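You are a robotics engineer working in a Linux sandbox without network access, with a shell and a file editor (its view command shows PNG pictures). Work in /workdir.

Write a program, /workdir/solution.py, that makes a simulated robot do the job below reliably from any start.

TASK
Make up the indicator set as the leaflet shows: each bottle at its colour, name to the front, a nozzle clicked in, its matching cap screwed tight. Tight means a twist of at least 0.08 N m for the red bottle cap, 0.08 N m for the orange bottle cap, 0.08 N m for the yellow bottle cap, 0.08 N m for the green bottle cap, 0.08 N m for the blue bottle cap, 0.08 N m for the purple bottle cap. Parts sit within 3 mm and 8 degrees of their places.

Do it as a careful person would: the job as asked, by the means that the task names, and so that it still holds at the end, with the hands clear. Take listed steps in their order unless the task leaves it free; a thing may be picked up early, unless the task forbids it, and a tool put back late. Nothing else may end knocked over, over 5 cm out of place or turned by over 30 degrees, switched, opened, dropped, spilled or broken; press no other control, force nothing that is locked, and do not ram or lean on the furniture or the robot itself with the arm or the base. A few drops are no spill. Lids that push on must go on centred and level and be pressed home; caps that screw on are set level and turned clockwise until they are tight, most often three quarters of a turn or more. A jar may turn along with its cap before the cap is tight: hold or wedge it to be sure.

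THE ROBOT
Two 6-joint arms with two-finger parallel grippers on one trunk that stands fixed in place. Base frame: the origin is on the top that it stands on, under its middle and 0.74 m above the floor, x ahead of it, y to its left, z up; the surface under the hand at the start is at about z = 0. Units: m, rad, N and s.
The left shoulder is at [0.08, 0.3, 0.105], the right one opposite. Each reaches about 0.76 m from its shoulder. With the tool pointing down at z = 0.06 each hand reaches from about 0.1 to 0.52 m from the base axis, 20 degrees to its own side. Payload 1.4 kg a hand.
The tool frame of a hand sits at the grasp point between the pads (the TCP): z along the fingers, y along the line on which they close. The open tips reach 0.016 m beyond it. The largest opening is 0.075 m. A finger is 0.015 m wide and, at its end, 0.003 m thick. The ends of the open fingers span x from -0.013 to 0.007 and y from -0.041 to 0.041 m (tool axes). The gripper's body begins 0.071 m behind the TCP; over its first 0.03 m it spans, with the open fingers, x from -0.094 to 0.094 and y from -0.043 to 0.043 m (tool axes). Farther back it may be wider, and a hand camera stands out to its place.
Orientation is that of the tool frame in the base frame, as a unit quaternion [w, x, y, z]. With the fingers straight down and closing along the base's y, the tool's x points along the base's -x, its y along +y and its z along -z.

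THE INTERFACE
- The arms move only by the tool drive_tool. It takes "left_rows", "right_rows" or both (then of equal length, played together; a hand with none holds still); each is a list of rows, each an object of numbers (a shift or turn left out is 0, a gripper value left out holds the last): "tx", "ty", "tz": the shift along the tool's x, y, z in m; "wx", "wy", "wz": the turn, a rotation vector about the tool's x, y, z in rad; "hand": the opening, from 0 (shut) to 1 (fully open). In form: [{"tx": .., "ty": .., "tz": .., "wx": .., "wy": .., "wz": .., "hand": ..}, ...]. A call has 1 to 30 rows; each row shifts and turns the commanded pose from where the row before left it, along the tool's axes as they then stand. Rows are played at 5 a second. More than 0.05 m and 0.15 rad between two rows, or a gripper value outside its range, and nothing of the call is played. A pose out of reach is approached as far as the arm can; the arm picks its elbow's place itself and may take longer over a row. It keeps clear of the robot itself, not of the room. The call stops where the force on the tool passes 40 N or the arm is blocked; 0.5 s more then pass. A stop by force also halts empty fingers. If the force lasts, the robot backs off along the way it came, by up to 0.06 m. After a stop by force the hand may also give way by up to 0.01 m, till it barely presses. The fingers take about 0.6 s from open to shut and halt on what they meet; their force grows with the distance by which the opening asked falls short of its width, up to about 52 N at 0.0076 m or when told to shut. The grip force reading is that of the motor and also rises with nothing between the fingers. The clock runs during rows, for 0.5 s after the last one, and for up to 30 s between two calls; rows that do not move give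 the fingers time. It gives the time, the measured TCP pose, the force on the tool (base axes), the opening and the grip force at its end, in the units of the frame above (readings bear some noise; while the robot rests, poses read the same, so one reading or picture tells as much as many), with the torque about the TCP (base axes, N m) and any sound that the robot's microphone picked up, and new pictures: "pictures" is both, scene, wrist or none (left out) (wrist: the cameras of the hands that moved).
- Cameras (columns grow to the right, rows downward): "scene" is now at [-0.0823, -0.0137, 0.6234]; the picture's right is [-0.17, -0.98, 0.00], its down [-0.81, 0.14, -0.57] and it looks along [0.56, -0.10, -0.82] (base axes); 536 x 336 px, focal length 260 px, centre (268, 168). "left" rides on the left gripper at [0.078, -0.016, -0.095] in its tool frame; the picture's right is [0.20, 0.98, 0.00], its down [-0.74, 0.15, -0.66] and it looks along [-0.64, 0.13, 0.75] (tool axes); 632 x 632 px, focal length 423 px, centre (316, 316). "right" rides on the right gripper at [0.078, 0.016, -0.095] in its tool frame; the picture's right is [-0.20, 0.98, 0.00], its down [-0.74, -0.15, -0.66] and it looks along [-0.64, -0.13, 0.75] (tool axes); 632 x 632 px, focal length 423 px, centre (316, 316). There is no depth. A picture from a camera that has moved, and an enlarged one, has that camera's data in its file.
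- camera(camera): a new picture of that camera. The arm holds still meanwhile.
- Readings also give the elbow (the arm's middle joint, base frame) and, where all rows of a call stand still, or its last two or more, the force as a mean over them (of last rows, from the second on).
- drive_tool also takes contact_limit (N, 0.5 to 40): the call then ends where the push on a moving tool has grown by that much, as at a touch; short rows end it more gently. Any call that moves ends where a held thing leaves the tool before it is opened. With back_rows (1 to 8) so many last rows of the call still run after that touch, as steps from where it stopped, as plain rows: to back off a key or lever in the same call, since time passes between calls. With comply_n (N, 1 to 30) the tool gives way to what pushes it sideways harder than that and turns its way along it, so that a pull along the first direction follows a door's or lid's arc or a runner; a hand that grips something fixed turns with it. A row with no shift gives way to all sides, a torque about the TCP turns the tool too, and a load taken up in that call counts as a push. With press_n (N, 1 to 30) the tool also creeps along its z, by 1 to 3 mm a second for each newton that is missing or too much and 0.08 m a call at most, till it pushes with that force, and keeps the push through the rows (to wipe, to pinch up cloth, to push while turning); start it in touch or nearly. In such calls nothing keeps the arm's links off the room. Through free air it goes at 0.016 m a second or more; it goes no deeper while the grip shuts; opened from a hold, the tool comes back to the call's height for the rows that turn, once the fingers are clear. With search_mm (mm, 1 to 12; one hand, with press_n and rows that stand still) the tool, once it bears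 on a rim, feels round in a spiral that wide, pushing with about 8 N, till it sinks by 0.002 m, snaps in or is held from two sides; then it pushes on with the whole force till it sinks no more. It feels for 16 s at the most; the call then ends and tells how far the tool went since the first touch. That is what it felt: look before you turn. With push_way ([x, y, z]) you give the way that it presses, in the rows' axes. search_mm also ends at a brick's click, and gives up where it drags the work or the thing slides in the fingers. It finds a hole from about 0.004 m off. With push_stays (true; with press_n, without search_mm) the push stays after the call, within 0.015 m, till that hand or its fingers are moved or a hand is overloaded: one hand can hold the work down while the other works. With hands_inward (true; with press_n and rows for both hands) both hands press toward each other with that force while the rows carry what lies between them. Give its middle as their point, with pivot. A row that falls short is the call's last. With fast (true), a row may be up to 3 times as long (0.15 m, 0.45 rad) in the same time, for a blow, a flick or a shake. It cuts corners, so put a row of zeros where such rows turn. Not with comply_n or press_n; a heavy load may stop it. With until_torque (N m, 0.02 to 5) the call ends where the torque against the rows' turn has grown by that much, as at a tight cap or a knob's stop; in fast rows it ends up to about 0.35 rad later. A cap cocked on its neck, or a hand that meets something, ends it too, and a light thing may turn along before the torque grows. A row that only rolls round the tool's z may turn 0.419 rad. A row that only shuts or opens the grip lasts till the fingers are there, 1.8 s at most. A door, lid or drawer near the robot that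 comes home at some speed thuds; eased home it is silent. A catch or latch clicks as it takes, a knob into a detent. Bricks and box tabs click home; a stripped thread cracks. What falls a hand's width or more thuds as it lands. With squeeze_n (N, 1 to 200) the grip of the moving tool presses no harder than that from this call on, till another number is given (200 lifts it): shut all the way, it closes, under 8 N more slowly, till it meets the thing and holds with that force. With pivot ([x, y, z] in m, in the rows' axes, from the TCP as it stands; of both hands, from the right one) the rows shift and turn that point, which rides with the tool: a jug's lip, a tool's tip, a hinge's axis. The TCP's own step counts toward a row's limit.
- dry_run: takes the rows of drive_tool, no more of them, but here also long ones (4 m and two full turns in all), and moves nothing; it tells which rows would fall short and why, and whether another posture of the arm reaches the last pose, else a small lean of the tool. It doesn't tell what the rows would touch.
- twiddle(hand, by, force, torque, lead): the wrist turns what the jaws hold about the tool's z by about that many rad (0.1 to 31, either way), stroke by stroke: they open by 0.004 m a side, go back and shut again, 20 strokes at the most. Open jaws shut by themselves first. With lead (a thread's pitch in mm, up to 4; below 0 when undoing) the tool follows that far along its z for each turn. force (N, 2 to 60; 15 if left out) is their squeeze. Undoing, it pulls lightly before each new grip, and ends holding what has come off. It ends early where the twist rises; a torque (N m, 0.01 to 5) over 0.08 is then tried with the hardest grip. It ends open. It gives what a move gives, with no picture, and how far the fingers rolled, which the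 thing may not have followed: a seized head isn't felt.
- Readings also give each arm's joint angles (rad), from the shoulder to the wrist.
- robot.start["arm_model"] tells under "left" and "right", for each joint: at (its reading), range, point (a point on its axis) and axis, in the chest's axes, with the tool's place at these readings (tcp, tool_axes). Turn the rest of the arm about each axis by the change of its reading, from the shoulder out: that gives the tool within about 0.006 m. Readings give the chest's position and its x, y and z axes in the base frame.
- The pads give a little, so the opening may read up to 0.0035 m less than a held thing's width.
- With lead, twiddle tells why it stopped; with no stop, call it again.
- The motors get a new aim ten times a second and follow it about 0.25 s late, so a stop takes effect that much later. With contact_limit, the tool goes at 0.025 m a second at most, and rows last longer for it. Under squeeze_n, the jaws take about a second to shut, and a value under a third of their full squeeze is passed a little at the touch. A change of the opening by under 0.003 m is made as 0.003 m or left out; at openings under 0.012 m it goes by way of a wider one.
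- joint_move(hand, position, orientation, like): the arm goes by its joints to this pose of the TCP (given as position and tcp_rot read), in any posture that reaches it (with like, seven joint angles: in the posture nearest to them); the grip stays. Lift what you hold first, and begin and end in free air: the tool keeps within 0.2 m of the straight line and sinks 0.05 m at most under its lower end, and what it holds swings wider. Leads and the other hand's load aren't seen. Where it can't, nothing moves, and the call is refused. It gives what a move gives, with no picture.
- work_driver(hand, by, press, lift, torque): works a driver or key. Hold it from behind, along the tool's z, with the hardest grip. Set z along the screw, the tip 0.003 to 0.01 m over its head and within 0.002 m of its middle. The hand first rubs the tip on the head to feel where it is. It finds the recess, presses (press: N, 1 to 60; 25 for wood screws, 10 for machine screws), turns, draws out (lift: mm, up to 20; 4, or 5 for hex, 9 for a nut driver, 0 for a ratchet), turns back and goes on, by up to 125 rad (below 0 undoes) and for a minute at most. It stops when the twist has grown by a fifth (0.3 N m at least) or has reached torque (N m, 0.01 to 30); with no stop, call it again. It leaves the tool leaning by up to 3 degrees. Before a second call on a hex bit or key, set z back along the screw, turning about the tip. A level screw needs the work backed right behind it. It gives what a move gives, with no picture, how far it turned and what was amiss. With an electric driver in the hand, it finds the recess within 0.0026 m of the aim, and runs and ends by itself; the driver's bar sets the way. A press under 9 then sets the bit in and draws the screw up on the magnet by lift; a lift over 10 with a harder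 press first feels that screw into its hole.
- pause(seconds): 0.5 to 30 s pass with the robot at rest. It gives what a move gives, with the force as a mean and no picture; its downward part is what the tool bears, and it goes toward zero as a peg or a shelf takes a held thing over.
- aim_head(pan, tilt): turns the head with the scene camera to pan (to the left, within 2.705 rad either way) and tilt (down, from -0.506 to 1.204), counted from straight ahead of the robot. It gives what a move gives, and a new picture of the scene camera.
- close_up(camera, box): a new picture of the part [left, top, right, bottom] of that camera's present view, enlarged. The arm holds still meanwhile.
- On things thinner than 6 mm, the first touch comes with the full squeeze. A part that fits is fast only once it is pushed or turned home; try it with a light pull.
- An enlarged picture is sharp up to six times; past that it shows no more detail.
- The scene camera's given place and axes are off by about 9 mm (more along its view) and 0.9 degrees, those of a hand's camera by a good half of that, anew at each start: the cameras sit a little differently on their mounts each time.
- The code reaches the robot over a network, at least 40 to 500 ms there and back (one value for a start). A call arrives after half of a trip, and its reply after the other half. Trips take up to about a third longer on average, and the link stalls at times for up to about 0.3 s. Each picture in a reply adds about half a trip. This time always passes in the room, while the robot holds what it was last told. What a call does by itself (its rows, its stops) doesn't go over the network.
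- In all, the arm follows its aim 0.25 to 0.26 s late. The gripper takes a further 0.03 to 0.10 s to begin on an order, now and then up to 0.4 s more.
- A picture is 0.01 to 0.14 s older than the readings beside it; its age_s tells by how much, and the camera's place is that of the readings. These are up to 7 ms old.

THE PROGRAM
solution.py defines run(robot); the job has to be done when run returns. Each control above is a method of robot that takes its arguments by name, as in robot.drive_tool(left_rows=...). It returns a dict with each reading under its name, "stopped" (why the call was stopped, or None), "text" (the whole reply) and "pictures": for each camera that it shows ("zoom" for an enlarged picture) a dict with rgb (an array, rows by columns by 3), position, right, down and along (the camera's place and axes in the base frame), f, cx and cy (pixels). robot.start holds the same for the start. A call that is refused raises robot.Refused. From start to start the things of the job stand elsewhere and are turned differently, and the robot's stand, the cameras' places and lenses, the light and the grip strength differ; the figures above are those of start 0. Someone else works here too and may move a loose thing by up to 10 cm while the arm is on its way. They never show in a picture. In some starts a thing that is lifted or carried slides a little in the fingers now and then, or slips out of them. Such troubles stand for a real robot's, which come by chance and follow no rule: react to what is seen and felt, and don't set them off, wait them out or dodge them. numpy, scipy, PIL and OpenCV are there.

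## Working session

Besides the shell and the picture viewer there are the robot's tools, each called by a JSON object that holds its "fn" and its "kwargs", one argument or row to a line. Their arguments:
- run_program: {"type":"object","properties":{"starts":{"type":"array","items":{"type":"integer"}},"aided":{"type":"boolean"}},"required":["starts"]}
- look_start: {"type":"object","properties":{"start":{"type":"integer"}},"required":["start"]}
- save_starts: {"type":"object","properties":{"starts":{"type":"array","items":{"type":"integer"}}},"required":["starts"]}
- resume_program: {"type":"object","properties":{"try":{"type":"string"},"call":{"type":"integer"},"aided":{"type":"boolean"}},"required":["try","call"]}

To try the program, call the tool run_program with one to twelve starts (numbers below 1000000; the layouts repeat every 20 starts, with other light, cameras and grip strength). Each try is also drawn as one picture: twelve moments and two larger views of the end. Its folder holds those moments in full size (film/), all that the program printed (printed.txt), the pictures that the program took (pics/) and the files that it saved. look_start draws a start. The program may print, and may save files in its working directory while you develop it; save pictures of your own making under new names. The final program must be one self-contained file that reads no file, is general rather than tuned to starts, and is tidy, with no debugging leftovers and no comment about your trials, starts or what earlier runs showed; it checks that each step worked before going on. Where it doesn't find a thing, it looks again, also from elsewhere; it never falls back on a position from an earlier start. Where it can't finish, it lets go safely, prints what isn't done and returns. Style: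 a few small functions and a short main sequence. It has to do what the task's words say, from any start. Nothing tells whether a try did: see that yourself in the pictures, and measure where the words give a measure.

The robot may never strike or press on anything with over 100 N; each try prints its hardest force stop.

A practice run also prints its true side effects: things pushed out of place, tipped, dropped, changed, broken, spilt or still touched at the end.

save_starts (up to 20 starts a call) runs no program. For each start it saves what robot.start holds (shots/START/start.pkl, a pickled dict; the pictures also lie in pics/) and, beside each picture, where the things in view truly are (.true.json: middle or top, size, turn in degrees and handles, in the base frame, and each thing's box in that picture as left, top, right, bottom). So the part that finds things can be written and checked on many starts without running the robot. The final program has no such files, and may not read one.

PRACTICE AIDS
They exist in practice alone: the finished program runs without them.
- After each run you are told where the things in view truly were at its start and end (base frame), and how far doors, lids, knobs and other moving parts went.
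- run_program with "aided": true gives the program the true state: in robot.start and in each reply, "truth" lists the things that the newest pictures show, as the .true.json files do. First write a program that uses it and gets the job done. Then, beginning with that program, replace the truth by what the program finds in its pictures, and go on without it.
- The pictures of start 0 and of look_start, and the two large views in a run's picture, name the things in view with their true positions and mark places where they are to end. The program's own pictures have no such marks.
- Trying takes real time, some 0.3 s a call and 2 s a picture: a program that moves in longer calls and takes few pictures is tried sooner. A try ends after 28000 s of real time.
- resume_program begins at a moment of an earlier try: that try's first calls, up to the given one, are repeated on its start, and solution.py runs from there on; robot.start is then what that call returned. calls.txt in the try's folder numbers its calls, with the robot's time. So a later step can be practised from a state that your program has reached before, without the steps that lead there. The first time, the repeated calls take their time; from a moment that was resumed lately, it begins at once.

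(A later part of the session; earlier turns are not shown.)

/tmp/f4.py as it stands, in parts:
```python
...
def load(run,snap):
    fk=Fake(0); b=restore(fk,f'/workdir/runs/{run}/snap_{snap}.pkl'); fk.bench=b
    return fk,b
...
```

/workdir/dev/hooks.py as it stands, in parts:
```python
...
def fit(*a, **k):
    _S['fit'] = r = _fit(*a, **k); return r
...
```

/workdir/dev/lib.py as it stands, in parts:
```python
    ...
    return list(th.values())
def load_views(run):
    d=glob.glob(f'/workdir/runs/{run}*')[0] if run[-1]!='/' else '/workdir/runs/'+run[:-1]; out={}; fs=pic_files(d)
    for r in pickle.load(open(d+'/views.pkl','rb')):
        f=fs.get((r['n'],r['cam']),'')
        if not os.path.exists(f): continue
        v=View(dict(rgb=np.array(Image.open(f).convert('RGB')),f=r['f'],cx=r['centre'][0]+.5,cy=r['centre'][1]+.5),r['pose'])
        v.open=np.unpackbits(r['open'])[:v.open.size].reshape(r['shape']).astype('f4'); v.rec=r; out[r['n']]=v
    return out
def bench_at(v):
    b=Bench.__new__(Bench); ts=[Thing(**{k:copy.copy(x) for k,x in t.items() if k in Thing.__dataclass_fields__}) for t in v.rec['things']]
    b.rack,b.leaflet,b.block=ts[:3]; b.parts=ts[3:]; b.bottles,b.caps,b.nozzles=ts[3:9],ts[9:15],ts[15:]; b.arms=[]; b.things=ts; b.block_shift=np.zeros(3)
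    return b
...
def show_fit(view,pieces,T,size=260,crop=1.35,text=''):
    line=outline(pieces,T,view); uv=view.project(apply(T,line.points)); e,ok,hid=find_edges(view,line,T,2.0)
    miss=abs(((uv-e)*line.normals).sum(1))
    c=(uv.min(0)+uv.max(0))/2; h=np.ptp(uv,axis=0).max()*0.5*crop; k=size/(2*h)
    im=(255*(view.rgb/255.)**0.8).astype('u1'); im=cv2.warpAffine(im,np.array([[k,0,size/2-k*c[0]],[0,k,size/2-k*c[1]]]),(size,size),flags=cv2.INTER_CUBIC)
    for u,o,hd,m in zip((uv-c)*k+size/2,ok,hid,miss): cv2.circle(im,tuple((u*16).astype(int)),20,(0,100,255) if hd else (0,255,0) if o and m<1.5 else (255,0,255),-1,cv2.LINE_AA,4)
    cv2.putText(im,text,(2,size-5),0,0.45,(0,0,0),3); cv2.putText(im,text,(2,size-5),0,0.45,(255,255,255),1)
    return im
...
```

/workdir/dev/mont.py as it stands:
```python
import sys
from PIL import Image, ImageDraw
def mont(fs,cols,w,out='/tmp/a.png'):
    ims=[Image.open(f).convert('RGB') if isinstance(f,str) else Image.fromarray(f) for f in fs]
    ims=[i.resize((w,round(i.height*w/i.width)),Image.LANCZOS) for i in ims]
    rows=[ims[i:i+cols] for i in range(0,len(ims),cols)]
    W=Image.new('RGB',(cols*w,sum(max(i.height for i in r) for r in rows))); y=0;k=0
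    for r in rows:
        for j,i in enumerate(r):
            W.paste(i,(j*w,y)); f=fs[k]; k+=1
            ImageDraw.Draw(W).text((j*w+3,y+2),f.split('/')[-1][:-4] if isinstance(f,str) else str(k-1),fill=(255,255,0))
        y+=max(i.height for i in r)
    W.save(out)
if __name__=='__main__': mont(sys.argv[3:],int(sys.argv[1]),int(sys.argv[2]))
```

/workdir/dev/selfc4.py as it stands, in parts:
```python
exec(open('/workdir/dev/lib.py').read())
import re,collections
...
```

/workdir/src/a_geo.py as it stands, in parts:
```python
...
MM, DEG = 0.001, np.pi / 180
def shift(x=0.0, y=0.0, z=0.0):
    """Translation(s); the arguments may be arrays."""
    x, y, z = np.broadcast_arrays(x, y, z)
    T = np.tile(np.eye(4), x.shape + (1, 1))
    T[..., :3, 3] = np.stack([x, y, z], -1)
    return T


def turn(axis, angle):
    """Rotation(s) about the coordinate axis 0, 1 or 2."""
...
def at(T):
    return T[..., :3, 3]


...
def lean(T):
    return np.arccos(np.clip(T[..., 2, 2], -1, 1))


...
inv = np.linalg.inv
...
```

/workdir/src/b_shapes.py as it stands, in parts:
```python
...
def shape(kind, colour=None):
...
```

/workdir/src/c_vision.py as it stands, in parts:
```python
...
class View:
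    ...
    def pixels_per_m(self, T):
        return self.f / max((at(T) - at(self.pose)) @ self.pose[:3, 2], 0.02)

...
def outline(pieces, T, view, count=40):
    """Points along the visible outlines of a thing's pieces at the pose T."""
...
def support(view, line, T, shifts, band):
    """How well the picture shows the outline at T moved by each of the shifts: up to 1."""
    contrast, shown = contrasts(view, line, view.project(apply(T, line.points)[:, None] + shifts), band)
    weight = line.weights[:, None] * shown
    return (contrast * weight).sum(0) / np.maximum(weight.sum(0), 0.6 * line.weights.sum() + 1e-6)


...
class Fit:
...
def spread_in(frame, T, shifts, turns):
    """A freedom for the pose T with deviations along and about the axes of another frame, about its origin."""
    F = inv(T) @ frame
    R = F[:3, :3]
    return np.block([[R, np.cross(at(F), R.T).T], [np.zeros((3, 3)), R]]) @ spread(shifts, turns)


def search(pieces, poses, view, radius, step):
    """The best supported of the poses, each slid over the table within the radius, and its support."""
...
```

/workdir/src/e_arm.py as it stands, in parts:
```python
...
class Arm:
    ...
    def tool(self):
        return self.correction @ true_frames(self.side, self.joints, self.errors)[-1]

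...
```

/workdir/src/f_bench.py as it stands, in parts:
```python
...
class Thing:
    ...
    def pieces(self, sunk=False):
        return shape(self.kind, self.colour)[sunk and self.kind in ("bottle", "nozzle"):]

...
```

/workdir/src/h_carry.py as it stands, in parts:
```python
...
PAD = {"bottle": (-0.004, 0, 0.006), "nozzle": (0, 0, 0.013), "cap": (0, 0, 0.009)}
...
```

```bash
cd /workdir && cat > /tmp/f21.py <<'E'
import sys; sys.path.insert(0,'/workdir/dev')
from lib import *
ims=[]
for run,ns in (('045_start125/',None),('031_start80/',(195,201,592,780))):
  V=load_views(run)
  ns=ns or [n for n,v in V.items() if v.rec['load'] and n>60]
  for n in ns:
    v=V[n]; b=bench_at(v); part=b.things[v.rec['load']]; tool=v.rec['tool']; pieces=part.pieces(); pads = tool @ shift(*PAD[part.kind])
    t=time.time()
    poses = [(slide,x,swing,shift(z=-slide * MM) @ pads @ shift(x*MM) @ turn(1, swing * DEG) @ inv(pads) @ part.pose) for slide in np.arange(-9,31,3) for swing in np.arange(-24, 25, 6) for x in (0,)]
    T,s=search(pieces,[p[3] for p in poses],v,0,0.002)
    f=fit(pieces, T, [v], spread_in(pads, T, [1.5, 0.5, 2.5], [1, 4, 1]), 3 * MM)
    print(run,n,part,[p[:3] for p in poses if np.allclose(p[3],T)],'%.2f %.2f %.2f'%(s,f.score,f.shown), (at(f.pose)-at(part.pose))*1e3, lean(f.pose)/DEG, '%.1fs'%(time.time()-t)); ims.append(show_fit(v,pieces,f.pose,380,1.7,str(n)))
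mont(ims,5,380)
E
python3 /tmp/f21.py
```

```text
045_start125/ 71 orange bottle [(np.int64(21), 0, np.int64(0))] 0.91 0.84 0.66 [ -0.1592  -0.629  -21.6853] 0.5761248727323011 0.5s
045_start125/ 79 orange bottle [(np.int64(21), 0, np.int64(0))] 0.90 0.83 0.66 [ -0.3724  -0.6346 -21.7075] 0.8558132766820403 0.5s
045_start125/ 88 orange bottle [(np.int64(21), 0, np.int64(0))] 0.90 0.89 0.65 [ -0.596   -0.8305 -21.6791] 1.342711607417426 0.5s
045_start125/ 98 orange bottle [(np.int64(21), 0, np.int64(0))] 0.92 0.92 0.64 [  0.1465  -0.8151 -21.3806] 0.8502092118610669 0.3s
045_start125/ 102 orange bottle [(np.int64(21), 0, np.int64(0))] 0.84 0.75 0.64 [  0.3145  -0.4483 -21.196 ] 0.3218869529091694 0.3s
031_start80/ 195 green bottle [(np.int64(12), 0, np.int64(-12))] 0.67 0.34 0.61 [  7.5523   4.1008 -11.6928] 11.895252549969502 0.5s
031_start80/ 201 green bottle [(np.int64(18), 0, np.int64(-18))] 0.67 0.56 0.55 [  6.6557 -11.4652 -16.0549] 18.300872528861 0.5s
031_start80/ 592 green cap [(np.int64(-3), 0, np.int64(24))] 0.55 0.43 0.51 [-0.8104 -0.5521  9.2197] 113.80977029249085 0.2s
031_start80/ 780 green cap [(np.int64(0), 0, np.int64(12))] 0.42 0.45 0.44 [ 1.3204 -2.3736  2.06  ] 26.557722119969785 0.2s
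```

View /tmp/a.png

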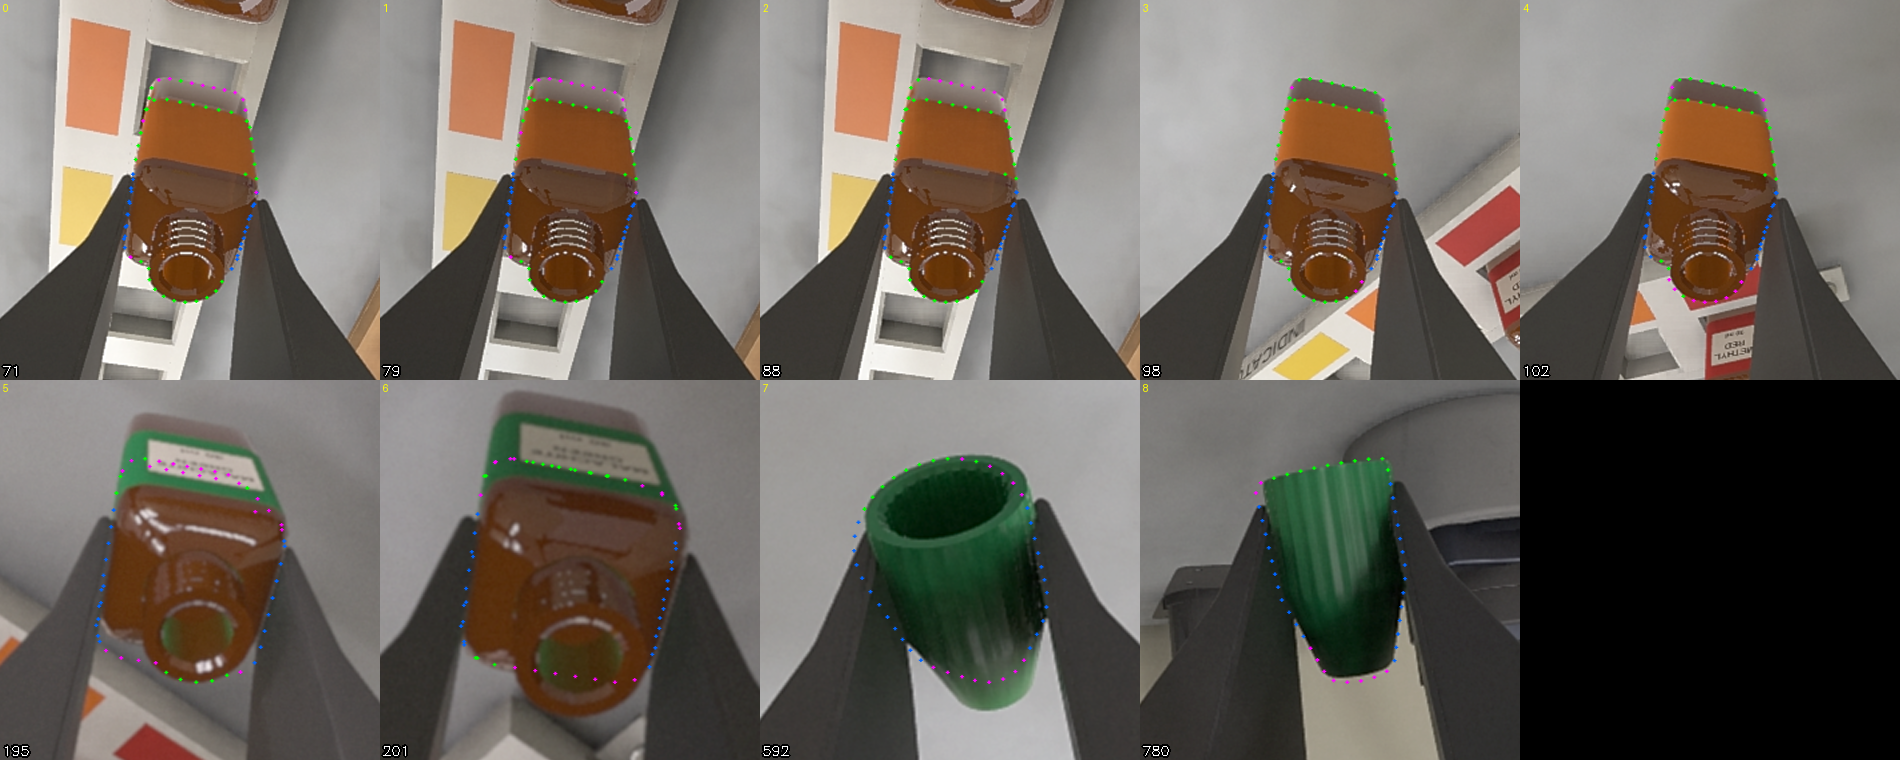

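```bash
cd /workdir && grep -n "search(" src/*.py && cp -r src /tmp/src_old12 && cat > /tmp/f22.py <<'E'
import sys; sys.path.insert(0,'/workdir/dev')
from lib import *
def search2(pieces, poses, view, radius, step, plane=np.eye(3)[:2]):
    grid = np.arange(-radius, radius + 1e-6, step)
    shifts = np.array(list(itertools.product(grid, grid))) @ plane
    best = (-1, poses[0])
    for T in poses:
        line = outline(pieces, T, view, 20)
        if len(line.points):
            scores = support(view, line, T, shifts, max(1.5, 0.8 * step * view.pixels_per_m(T)))
            if scores.max() > best[0]:
                best = (scores.max(), shift(*shifts[scores.argmax()]) @ T)
    return best[::-1]
def old(part,tool,view):
    pieces = shape("nozzle", "shaded") if part.kind == "nozzle" else part.pieces()
    pads = tool @ shift(*PAD[part.kind])
    best = Fit(None, -1, 0)
    for slides, swings in [([0], [0]), (np.arange(-9, 13, 3), np.arange(-24, 25, 6))]:
        poses = [shift(z=-slide * MM) @ pads @ turn(1, swing * DEG) @ inv(pads) @ part.pose for slide in slides for swing in swings]
        T, _ = search(pieces, poses, view, 0, 0.002)
        found = fit(pieces, T, [view], spread_in(pads, T, [1.5, 0.5, 2.5], [1, 4, 1]), 3 * MM)
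        if found.score > best.score + 0.15: best = found
        if best.score > 0.75: break
    return best,pieces
def new(part,tool,view,best,pieces):
    pads = tool @ shift(*PAD[part.kind])
    if best.score>0.6: return best
    poses = [shift(z=-slide * MM) @ pads @ turn(1, swing * DEG) @ inv(pads) @ part.pose for slide in (0,10,20) for swing in np.arange(-36,37,6)]
    T,_=search2(pieces,poses,view,0.016,0.002,tool[:3,[0,2]].T)
    found = fit(pieces, T, [view], spread_in(pads, T, [1.5, 0.5, 2.5], [1, 4, 1]), 3 * MM)
    return found if found.score>best.score+0.15 else best
ims=[]; N={}
for d in sorted(glob.glob('/workdir/runs/0[2-4]*/views.pkl')):
  run=d.split('/')[3]
  recs=pickle.load(open(d,'rb'))
  lg=open(d.replace('views.pkl','log.txt')).read()
  import re
  low={int(m[0]) for m in re.findall(r'\[ *(\d+) .* hold .* score (0\.\d+)',lg) if float(m[1])<0.62}
  if not low: continue
  try: V=load_views(run+'/')
  except Exception as e: print(run,e); continue
  for n in sorted(low):
    if n not in V or not V[n].rec['load']: continue
    v=V[n]; b=bench_at(v); part=b.things[v.rec['load']]; tool=v.rec['tool']
    o,pieces=old(part,tool,v); t=time.time(); f=new(part,tool,v,o,pieces)
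    N[part.kind]=N.get(part.kind,0)+(o.score<=0.6)
    if f is not o and f.score>0.6:
        print(len(ims),run,n,part,'%.2f -> %.2f %.2f'%(o.score,f.score,f.shown), ((at(f.pose)-at(part.pose))*1e3).round(1), round(lean(inv(part.pose)@f.pose)/DEG), '%.1fs'%(time.time()-t),flush=True); ims.append(show_fit(v,pieces,f.pose,270,1.7,str(n)))
print(N)
mont(ims,7,270)
E
timeout 550 python3 /tmp/f22.py
```

```text
src/c_vision.py:212:def search(pieces, poses, view, radius, step):
src/f_bench.py:209:            T, _ = search(pieces[:6], poses, view, doubt * 1.3, 0.004)
src/f_bench.py:221:        T, _ = search(pieces, poses, view, radius, step)
src/f_bench.py:225:            T, _ = search(pieces, shift(*np.outer(sight, [0, -0.005, 0.005])) @ T, view, 1.5 * step, step / 2)
src/g_look.py:82:        T, _ = search(pieces[:6], [shift(0.25, -0.05) @ turn(2, a * DEG) for a in range(-8, 9, 4)], view, 0.22, 0.007)
src/g_look.py:97:    T, _ = search(pieces, shift(z=0.006) @ poses @ LEAFLET_LEAN, view, 0.13, 0.008)
src/g_look.py:101:    T, _ = search(pieces, poses, view, 0.015, 0.003)
src/h_carry.py:263:        T, _ = search(pieces, poses, view, 0, 0.002)
src/i_steps.py:15:    T, _ = search(pieces, shift(z=np.arange(0, 11, 2) * MM) @ part.pose, view, 0, 2 * MM)
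0 023_start24 153 blue bottle 0.52 -> 0.81 0.54 [ 0.1 -2.1  2.5] 0 0.2s
1 023_start24 213 purple bottle 0.55 -> 0.93 0.54 [-2.8 -0.   2.7] 1 0.2s
2 023_start27 148 blue bottle 0.50 -> 0.83 0.58 [-3.   0.1  2. ] 1 0.2s
3 023_start27 403 nozzle 0.52 -> 0.92 1.00 [ -6.3  -1.4 -37.4] 29 0.1s
4 025_start36 378 nozzle 0.30 -> 0.74 0.58 [12.1  3.4 -7.3] 18 0.1s
5 026_start50 769 blue cap 0.50 -> 0.81 0.47 [-1.7  2.8 -0.7] 5 0.1sbash: 14223 Killed                     timeout 550 python3 /tmp/f22.py
```

View /tmp/a.png

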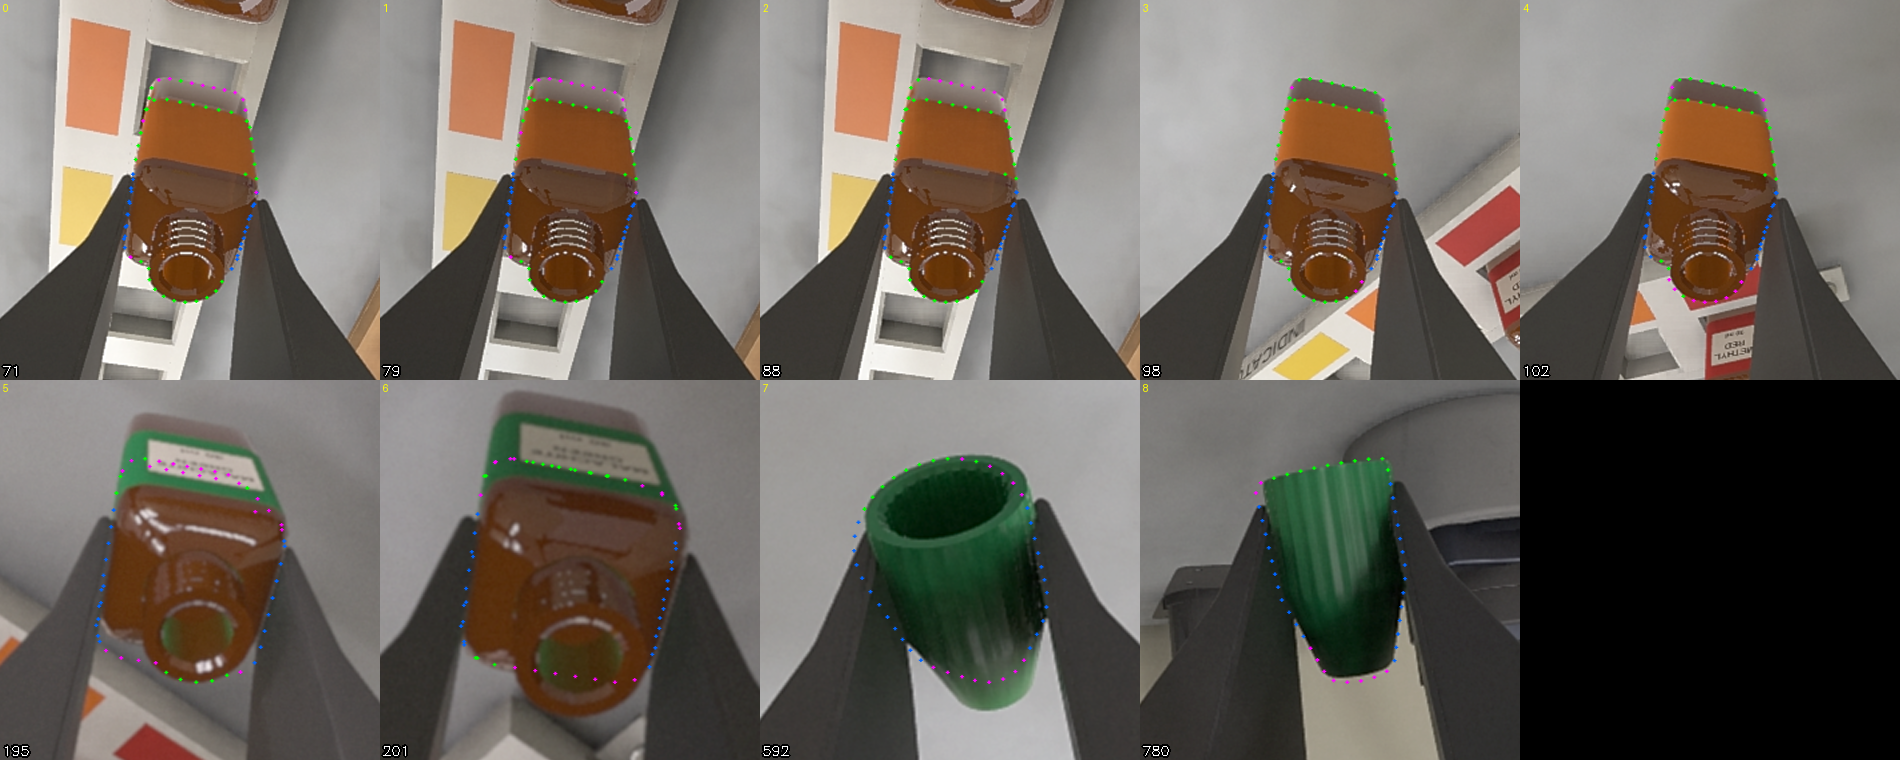

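```bash
cd /workdir && python3 - <<'E'
s=open('dev/lib.py').read()
s=s.replace("def load_views(run):","def load_views(run,only=None):").replace("        if not os.path.exists(f): continue\n","        if not os.path.exists(f) or (only is not None and r['n'] not in only): continue\n")
open('dev/lib.py','w').write(s)
s=open('/tmp/f22.py').read()
s=s.replace("load_views(run+'/')","load_views(run+'/',low)").replace("  recs=pickle.load(open(d,'rb'))\n","").replace("    o,pieces=old(","    if part.kind=='nozzle': continue\n    o,pieces=old(")
s=s.replace("    if f is not o and f.score>0.6:","    if o.score<=0.6:")
open('/tmp/f22.py','w').write(s)
E
timeout 550 python3 /tmp/f22.py
```

```text
0 023_start24 153 blue bottle 0.52 -> 0.81 0.54 [ 0.1 -2.1  2.5] 0 0.2s
1 023_start24 213 purple bottle 0.55 -> 0.93 0.54 [-2.8 -0.   2.7] 1 0.2s
2 023_start27 148 blue bottle 0.50 -> 0.83 0.58 [-3.   0.1  2. ] 1 0.2s
3 023_start27 511 red cap 0.58 -> 0.58 0.53 [ 0.9 -0.1 -0.6] 0 0.1s
4 023_start27 1007 green cap 0.52 -> 0.52 0.51 [ 2.1  0.2 -2.7] 7 0.1s
5 025_start22 185 purple bottle 0.58 -> 0.58 0.56 [0.1 0.5 0.2] 0 0.2s
6 025_start36 754 blue cap 0.45 -> 0.45 0.44 [-0.   0.   0.3] 0 0.1s
7 025_start36 876 purple cap 0.60 -> 0.60 0.44 [ 0.8 -0.3  0.8] 1 0.1s
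8 026_start44 679 blue cap 0.53 -> 0.53 0.42 [-0.   0.2  0.9] 0 0.1s
9 026_start50 684 green cap 0.58 -> 0.58 0.53 [ 0.2  0.1 -0.1] 0 0.1s
10 026_start50 769 blue cap 0.50 -> 0.81 0.47 [-1.7  2.8 -0.7] 5 0.1s
11 026_start59 526 orange cap 0.48 -> 0.48 0.47 [ 0.  -0.  -0.1] 0 0.1s
12 027_start9 293 blue bottle 0.35 -> 0.61 0.53 [-0.9 -1.9 -3.5] 1 0.3s
13 027_start9 815 yellow cap 0.60 -> 0.60 0.44 [ 0.1 -0.   0.5] 0 0.1s
14 027_start9 1575 blue cap 0.53 -> 0.53 0.38 [-0.   0.   0.2] 0 0.1s
15 028_start13 342 orange bottle 0.47 -> 0.47 0.63 [0.2 0.2 0.9] 1 0.2s
16 028_start13 677 green cap 0.52 -> 0.52 0.51 [ 0.3 -0.5  0.8] 0 0.1s
17 028_start13 693 green cap 0.43 -> 0.43 0.47 [-0.3  0.2  1.3] 1 0.1s
18 028_start13 934 green cap 0.56 -> 0.88 0.56 [3.1 1.9 3.2] 30 0.1s
19 028_start13 953 green cap 0.50 -> 0.50 0.44 [-0.1  0.1  0.7] 0 0.1s
20 029_start60 187 blue bottle 0.53 -> 0.76 0.65 [0.1 3.4 1.7] 1 0.3s
21 029_start60 479 green cap 0.57 -> 0.57 0.51 [-0.1 -0.1 -0.1] 0 0.1s
22 029_start60 497 green cap 0.52 -> 0.52 0.47 [-0.1  0.1  0.4] 0 0.1s
23 029_start60 623 purple cap 0.54 -> 0.54 0.53 [ 0.4  0.1 -0.4] 0 0.1s
24 029_start63 634 orange cap 0.58 -> 0.73 0.58 [-2.9 -5.2 -4.7] 12 0.1s
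25 029_start65 701 purple cap 0.46 -> 0.46 0.53 [-0.   0.   0.2] 0 0.1s
26 029_start66 460 orange cap 0.59 -> 0.59 0.49 [-0.1  0.1 -0.3] 0 0.1s
27 029_start66 698 purple cap 0.47 -> 0.47 0.42 [-0.1  0.3  1.1] 0 0.1s
28 029_start68 170 blue bottle 0.60 -> 0.60 0.57 [-0.1 -0.9 -0.1] 0 0.2s
29 029_start71 549 yellow cap 0.48 -> 0.48 0.47 [0.  0.1 0.1] 0 0.1s
30 031_start80 177 yellow bottle 0.39 -> 0.70 0.66 [-0.2  4.4  3. ] 2 0.2s
31 031_start80 195 green bottle 0.25 -> 0.25 0.54 [0.9 0.5 0.5] 1 0.2s
32 031_start80 201 green bottle 0.28 -> 0.28 0.54 [ 0.5 -0.9  0.5] 1 0.2s
33 031_start80 221 blue bottle 0.33 -> 0.33 0.17 [ 0.1 -0.   0. ] 0 0.2s
34 031_start80 592 green cap 0.55 -> 0.55 0.49 [-0.6 -0.5  0.6] 1 0.1s
35 031_start80 780 green cap 0.45 -> 0.45 0.44 [ 0.1 -0.3  1.3] 1 0.1s
36 031_start83 632 blue cap 0.58 -> 0.58 0.53 [-0.1  0.  -0.4] 1 0.1s
37 031_start84 540 yellow cap 0.52 -> 0.52 0.51 [ 0.1 -0.1 -0.1] 0 0.1s
38 031_start84 669 blue cap 0.45 -> 0.45 0.49 [-0.1  0.1  1. ] 0 0.1s
39 031_start88 214 purple bottle 0.31 -> 0.86 0.57 [-2.2 -0.   0.7] 0 0.2s
40 031_start90 688 green cap 0.48 -> 0.80 0.56 [ 2.3  4.6 -6.5] 12 0.1s
41 031_start96 497 green cap 0.42 -> 0.42 0.42 [-2.2  1.3  4.4] 12 0.1s
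42 031_start96 531 blue cap 0.45 -> 0.45 0.44 [0.  0.4 1.1] 1 0.1s
43 031_start96 691 orange cap 0.50 -> 0.50 0.49 [ 1.4 -0.  -1.8] 5 0.1s
44 031_start96 769 green cap 0.58 -> 0.58 0.53 [-0.1 -0.3 -0.1] 1 0.1s
45 045_start120 587 green cap 0.41 -> 0.41 0.38 [ 2.7 -0.   3.2] 12 0.1s
46 045_start123 213 purple bottle 0.44 -> 0.60 0.42 [-0.1 -4.4 -1.2] 1 0.2s
47 045_start123 580 blue cap 0.52 -> 0.52 0.56 [ 0.1  0.2 -0.3] 0 0.1s
48 045_start124 123 green bottle 0.58 -> 0.90 0.54 [0.2 0.5 2.1] 1 0.2s
49 045_start124 494 yellow cap 0.55 -> 0.55 0.44 [0.  0.1 0.7] 0 0.1s
50 045_start124 609 blue cap 0.47 -> 0.47 0.42 [-0.1  0.1  0.6] 0 0.1s
51 045_start125 71 orange bottle 0.23 -> 0.65 0.67 [  0.    0.  -17.5] 3 0.2s
52 045_start125 79 orange bottle 0.21 -> 0.66 0.67 [ -0.1   0.1 -17.4] 3 0.2s
53 045_start125 88 orange bottle 0.21 -> 0.74 0.67 [ -0.3  -0.1 -17.4] 4 0.2s
54 045_start125 98 orange bottle 0.21 -> 0.79 0.66 [  0.7  -1.4 -23.8] 0 0.2s
55 045_start125 102 orange bottle 0.23 -> 0.55 0.64 [ -1.    0.6 -13.7] 5 0.2s
56 045_start126 718 purple cap 0.50 -> 0.50 0.40 [-0.2  0.1  0.8] 0 0.1s
57 045_start129 332 red cap 0.52 -> 0.52 0.47 [-0.1 -0.  -0.1] 0 0.1s
58 045_start129 459 yellow cap 0.59 -> 0.77 0.49 [ 3.4 -6.  -2.5] 1 0.1s
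59 045_start129 659 blue cap 0.45 -> 0.45 0.44 [-0.2  0.3  1.2] 1 0.1s
60 045_start130 522 orange cap 0.50 -> 0.71 0.47 [ 5.   2.6 -4.7] 6 0.1s
61 045_start131 459 orange cap 0.56 -> 0.56 0.40 [-0.   0.   0.3] 0 0.1s
62 045_start131 552 yellow cap 0.53 -> 0.53 0.42 [-0.1  0.1  0.4] 0 0.1s
63 045_start136 221 purple bottle 0.25 -> 0.25 0.52 [-0.1  0.  -0. ] 0 0.2s
64 045_start136 607 purple cap 0.52 -> 0.52 0.47 [0.3 0.  0.1] 1 0.1s
65 045_start136 616 purple cap 0.43 -> 0.62 0.47 [2.1 0.1 2.7] 18 0.1s
66 045_start136 829 green cap 0.50 -> 0.50 0.40 [-0.2  0.1  0.6] 0 0.1s
67 045_start137 388 red cap 0.58 -> 0.58 0.53 [-0.1 -0.1 -0.3] 0 0.1s
68 045_start137 652 blue cap 0.55 -> 0.70 0.51 [ 4.1 -6.9 -3.5] 4 0.1s
69 045_start138 649 purple cap 0.46 -> 0.46 0.53 [ 0.   0.  -0.2] 0 0.1s
{'bottle': np.int64(21), 'cap': np.int64(49)}
```

View /tmp/a.png

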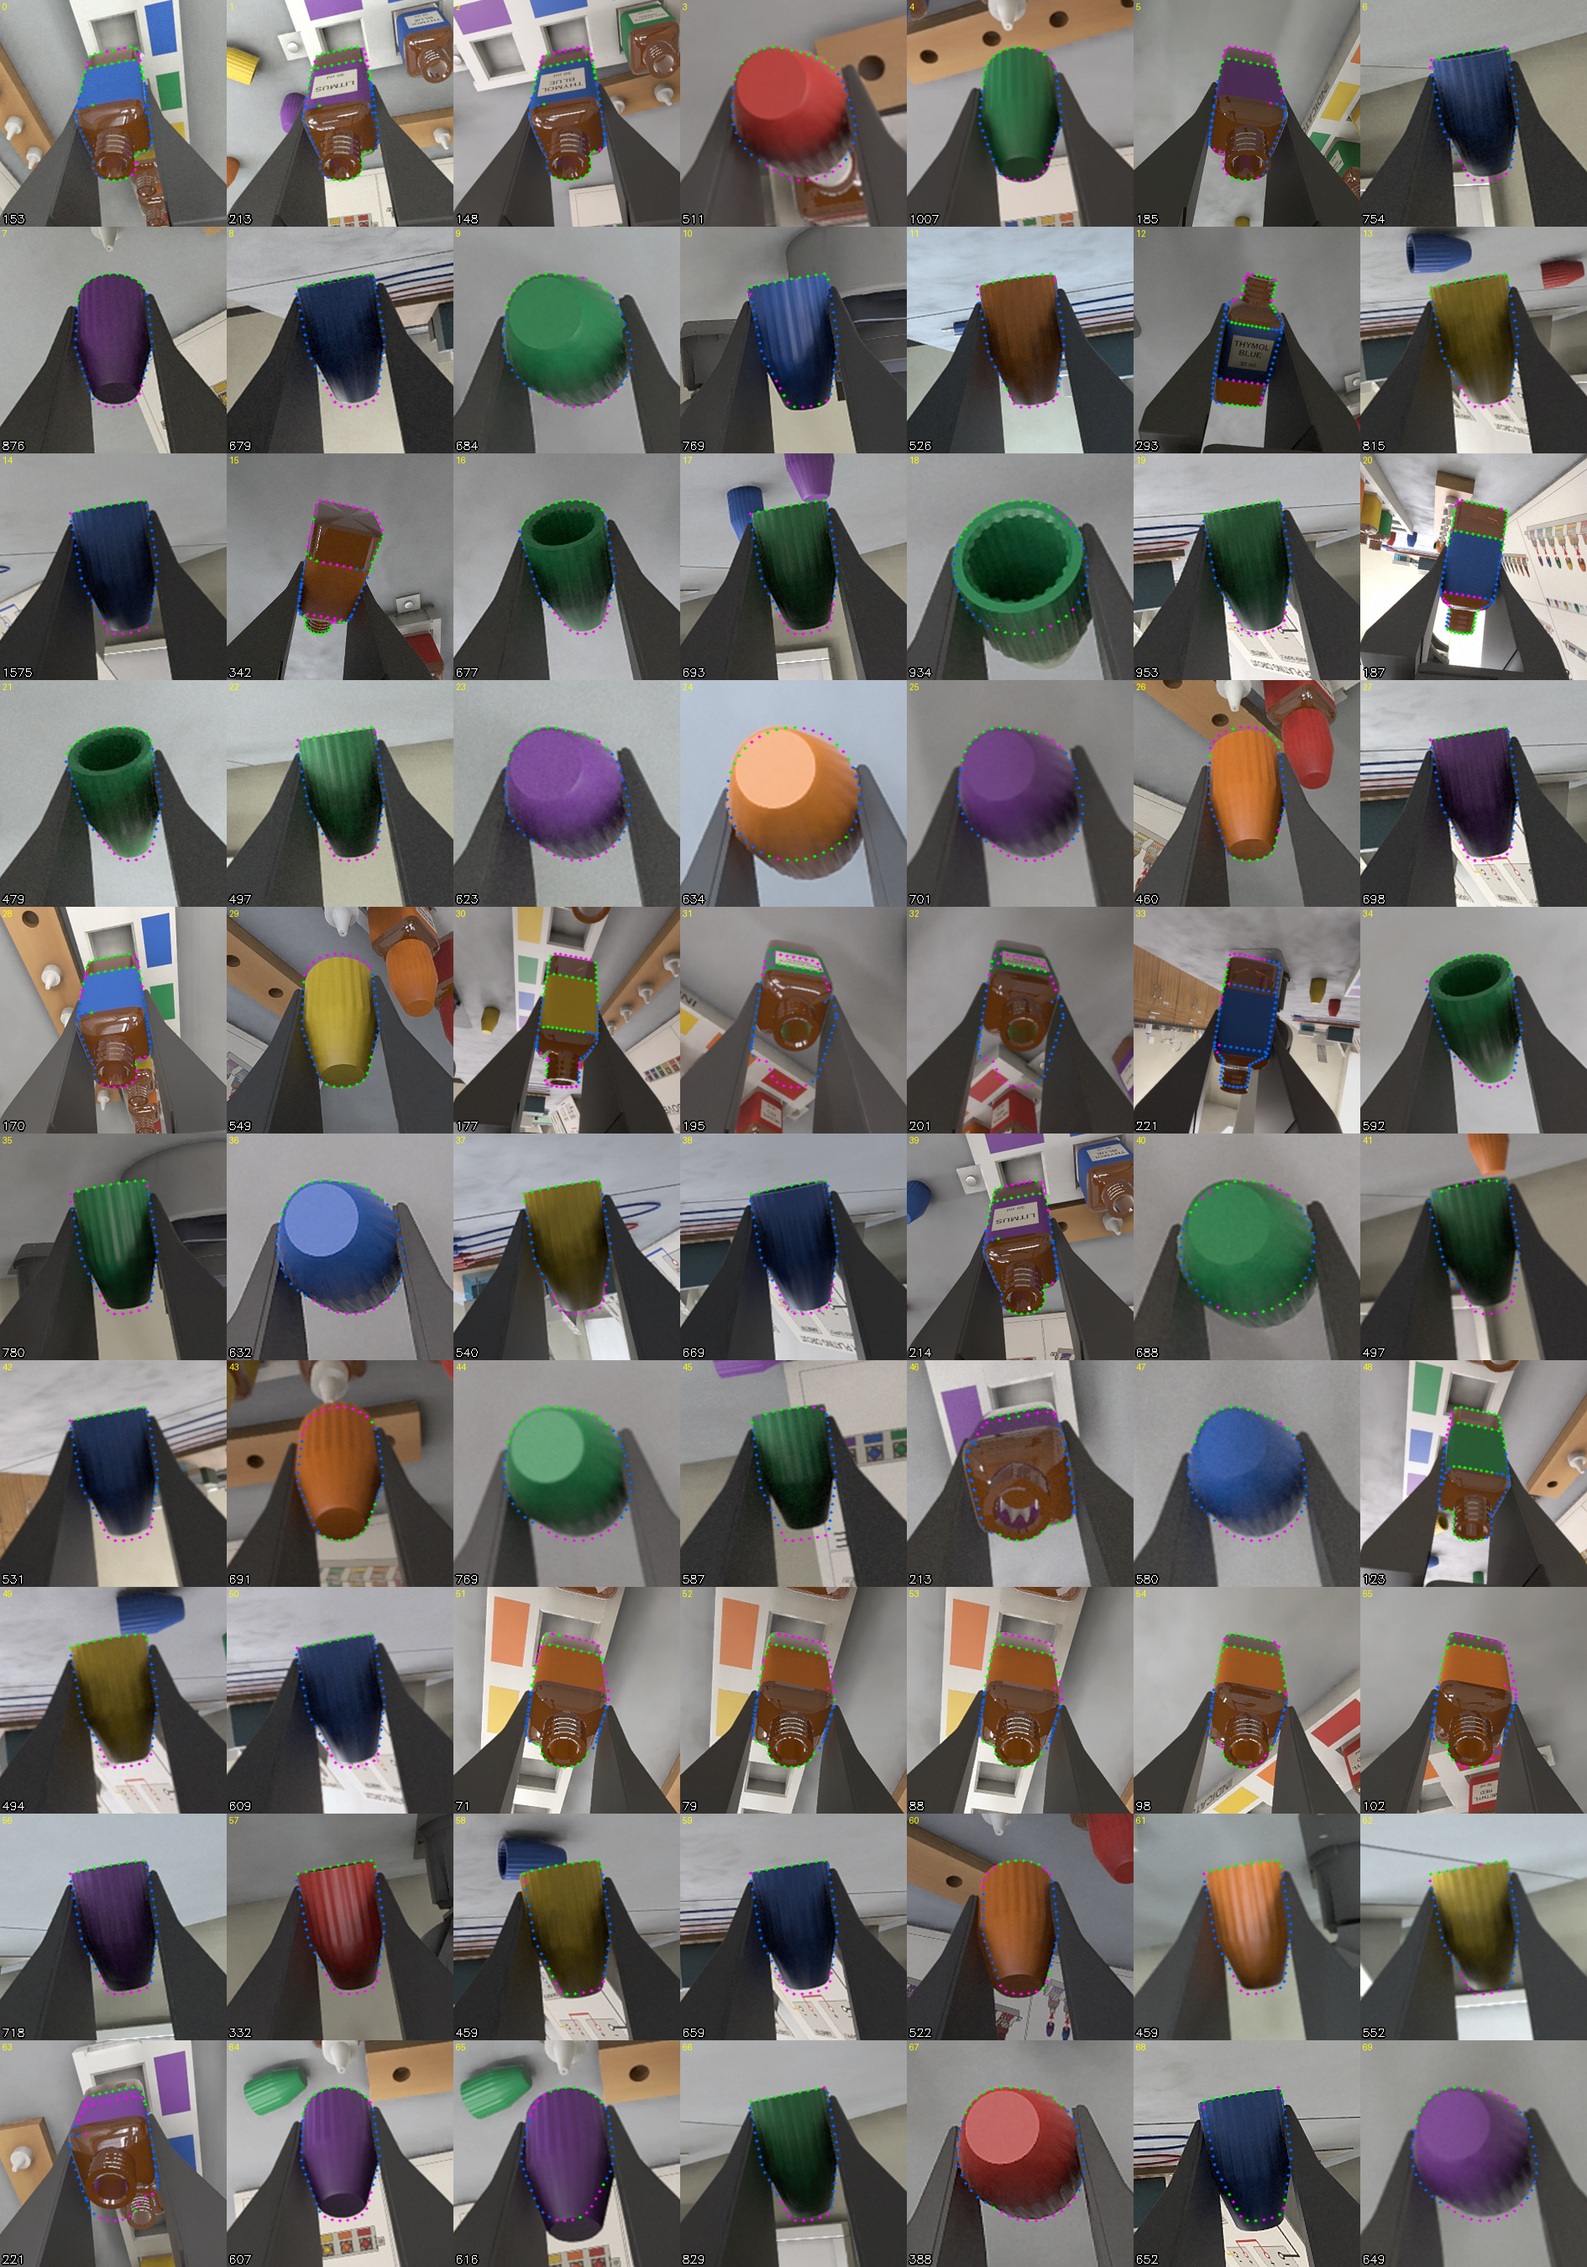

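```bash
cd /workdir && cat > /tmp/f23.py <<'E'
import sys; sys.path.insert(0,'/workdir/dev')
from lib import *
import re
def stages(part,tool,view):
    pieces = part.pieces()
    pads = tool @ shift(*PAD[part.kind])
    best = Fit(None, -1, 0); out=[]
    swings=np.arange(-24, 25, 6)
    for moves in [([0], [0],[0]), (np.arange(-9, 13, 3), [0], swings), (np.arange(-6, 28, 3), np.arange(-12,13,3), np.arange(-30,31,6))]:
        poses = [shift(z=-slide * MM) @ pads @ shift(x*MM) @ turn(1, swing * DEG) @ inv(pads) @ part.pose for slide,x,swing in itertools.product(*moves)]
        T, s = search(pieces, poses, view, 0, 0.002)
        found = fit(pieces, T, [view], spread_in(pads, T, [1.5, 0.5, 2.5], [1, 4, 1]), 3 * MM)
        if found.score > best.score + 0.15: best = found
        out.append(best)
        if best.score > 0.75: break
    return out,pieces,s,found
ims=[]
for d in sorted(glob.glob('/workdir/runs/0[2-4]*/views.pkl')):
  run=d.split('/')[3]
  lg=open(d.replace('views.pkl','log.txt')).read()
  low={int(m[0]) for m in re.findall(r'\[ *(\d+) .* hold .* score (0\.\d+)',lg) if float(m[1])<0.7 and int(m[0])<420}
  if not low: continue
  V=load_views(run+'/',low)
  for n in sorted(low):
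    if n not in V or not V[n].rec['load']: continue
    v=V[n]; b=bench_at(v); part=b.things[v.rec['load']]; tool=v.rec['tool']
    if part.kind!='bottle': continue
    t=time.time(); out,pieces,s,last=stages(part,tool,v)
    if len(out)==3 and (out[2] is not out[1] or out[1].score<0.6):
        o,f=out[1],last
        print(len(ims),run,n,part,'%.2f -> %.2f %.2f sup %.2f'%(o.score,f.score,f.shown,s), out[2] is not o, ((at(f.pose)-at(part.pose))*1e3).round(1), round(lean(inv(part.pose)@f.pose)/DEG), '%.1fs'%(time.time()-t),flush=True); ims.append(show_fit(v,pieces,f.pose,310,1.5,str(n)))
mont(ims,6,310)
E
timeout 570 python3 /tmp/f23.py
```

```text
0 023_start24 153 blue bottle 0.52 -> 0.81 0.54 sup 0.73 True [-0.  -2.2  3.2] 1 2.0s
1 023_start24 213 purple bottle 0.55 -> 0.89 0.54 sup 0.82 True [-3.   0.1  3.3] 0 2.4s
2 023_start27 148 blue bottle 0.50 -> 0.83 0.58 sup 0.79 True [-3.   0.2  2.6] 0 2.3s
3 025_start22 185 purple bottle 0.58 -> 0.58 0.56 sup 0.73 False [0.1 0.5 0.2] 0 2.0s
4 027_start9 293 blue bottle 0.35 -> 0.61 0.53 sup 0.68 True [-0.9 -1.9 -3.6] 1 2.0s
5 028_start13 342 orange bottle 0.47 -> 0.47 0.63 sup 0.59 False [0.2 0.2 0.9] 1 1.9s
6 029_start60 187 blue bottle 0.53 -> 0.81 0.66 sup 0.95 True [0.1 7.1 1.6] 4 2.2s
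7 029_start68 170 blue bottle 0.60 -> 0.60 0.57 sup 0.59 False [-0.1 -0.9 -0.1] 0 2.0s
8 031_start80 177 yellow bottle 0.39 -> 0.68 0.67 sup 0.78 True [-0.1  4.3  2.6] 2 2.2s
9 031_start80 195 green bottle 0.25 -> 0.47 0.65 sup 0.79 True [ 9.4  5.3 -9.2] 18 2.7s
10 031_start80 201 green bottle 0.28 -> 0.36 0.64 sup 0.71 False [ 11.  -18.3  -0.7] 30 2.0s
11 031_start80 221 blue bottle 0.33 -> 0.04 0.57 sup 0.20 False [ -7.  -12.8 -27.2] 30 1.9s
12 031_start88 214 purple bottle 0.31 -> 0.31 0.57 sup 0.73 False [ 0.3  0.1 -0.3] 1 2.0s
13 045_start123 213 purple bottle 0.44 -> 0.48 0.41 sup 0.49 False [ -0.1 -14.7   1.6] 12 2.0s
14 045_start124 123 green bottle 0.58 -> 0.58 0.57 sup 0.67 False [-0.  -0.3  0.5] 0 1.9s
15 045_start125 53 red bottle 0.70 -> 0.85 0.62 sup 0.88 True [-2.8  0.2  1.5] 0 1.9s
16 045_start125 71 orange bottle 0.23 -> 0.84 0.66 sup 0.91 True [ -0.2  -0.6 -21.7] 1 1.9s
17 045_start125 79 orange bottle 0.21 -> 0.83 0.66 sup 0.90 True [ -0.4  -0.6 -21.7] 1 2.8s
18 045_start125 88 orange bottle 0.21 -> 0.89 0.65 sup 0.90 True [ -0.6  -0.8 -21.7] 1 2.4s
19 045_start125 98 orange bottle 0.21 -> 0.92 0.64 sup 0.92 True [  0.1  -0.8 -21.4] 1 1.9s
20 045_start125 102 orange bottle 0.23 -> 0.75 0.64 sup 0.84 True [  0.3  -0.4 -21.2] 1 1.9s
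21 045_start128 63 red bottle 0.68 -> 0.85 0.72 sup 0.84 True [ 1.5  0.1 -0.9] 1 2.0s
22 045_start136 221 purple bottle 0.25 -> 0.74 0.57 sup 0.78 True [-0.1 -3.6 -2.9] 1 1.9s
```

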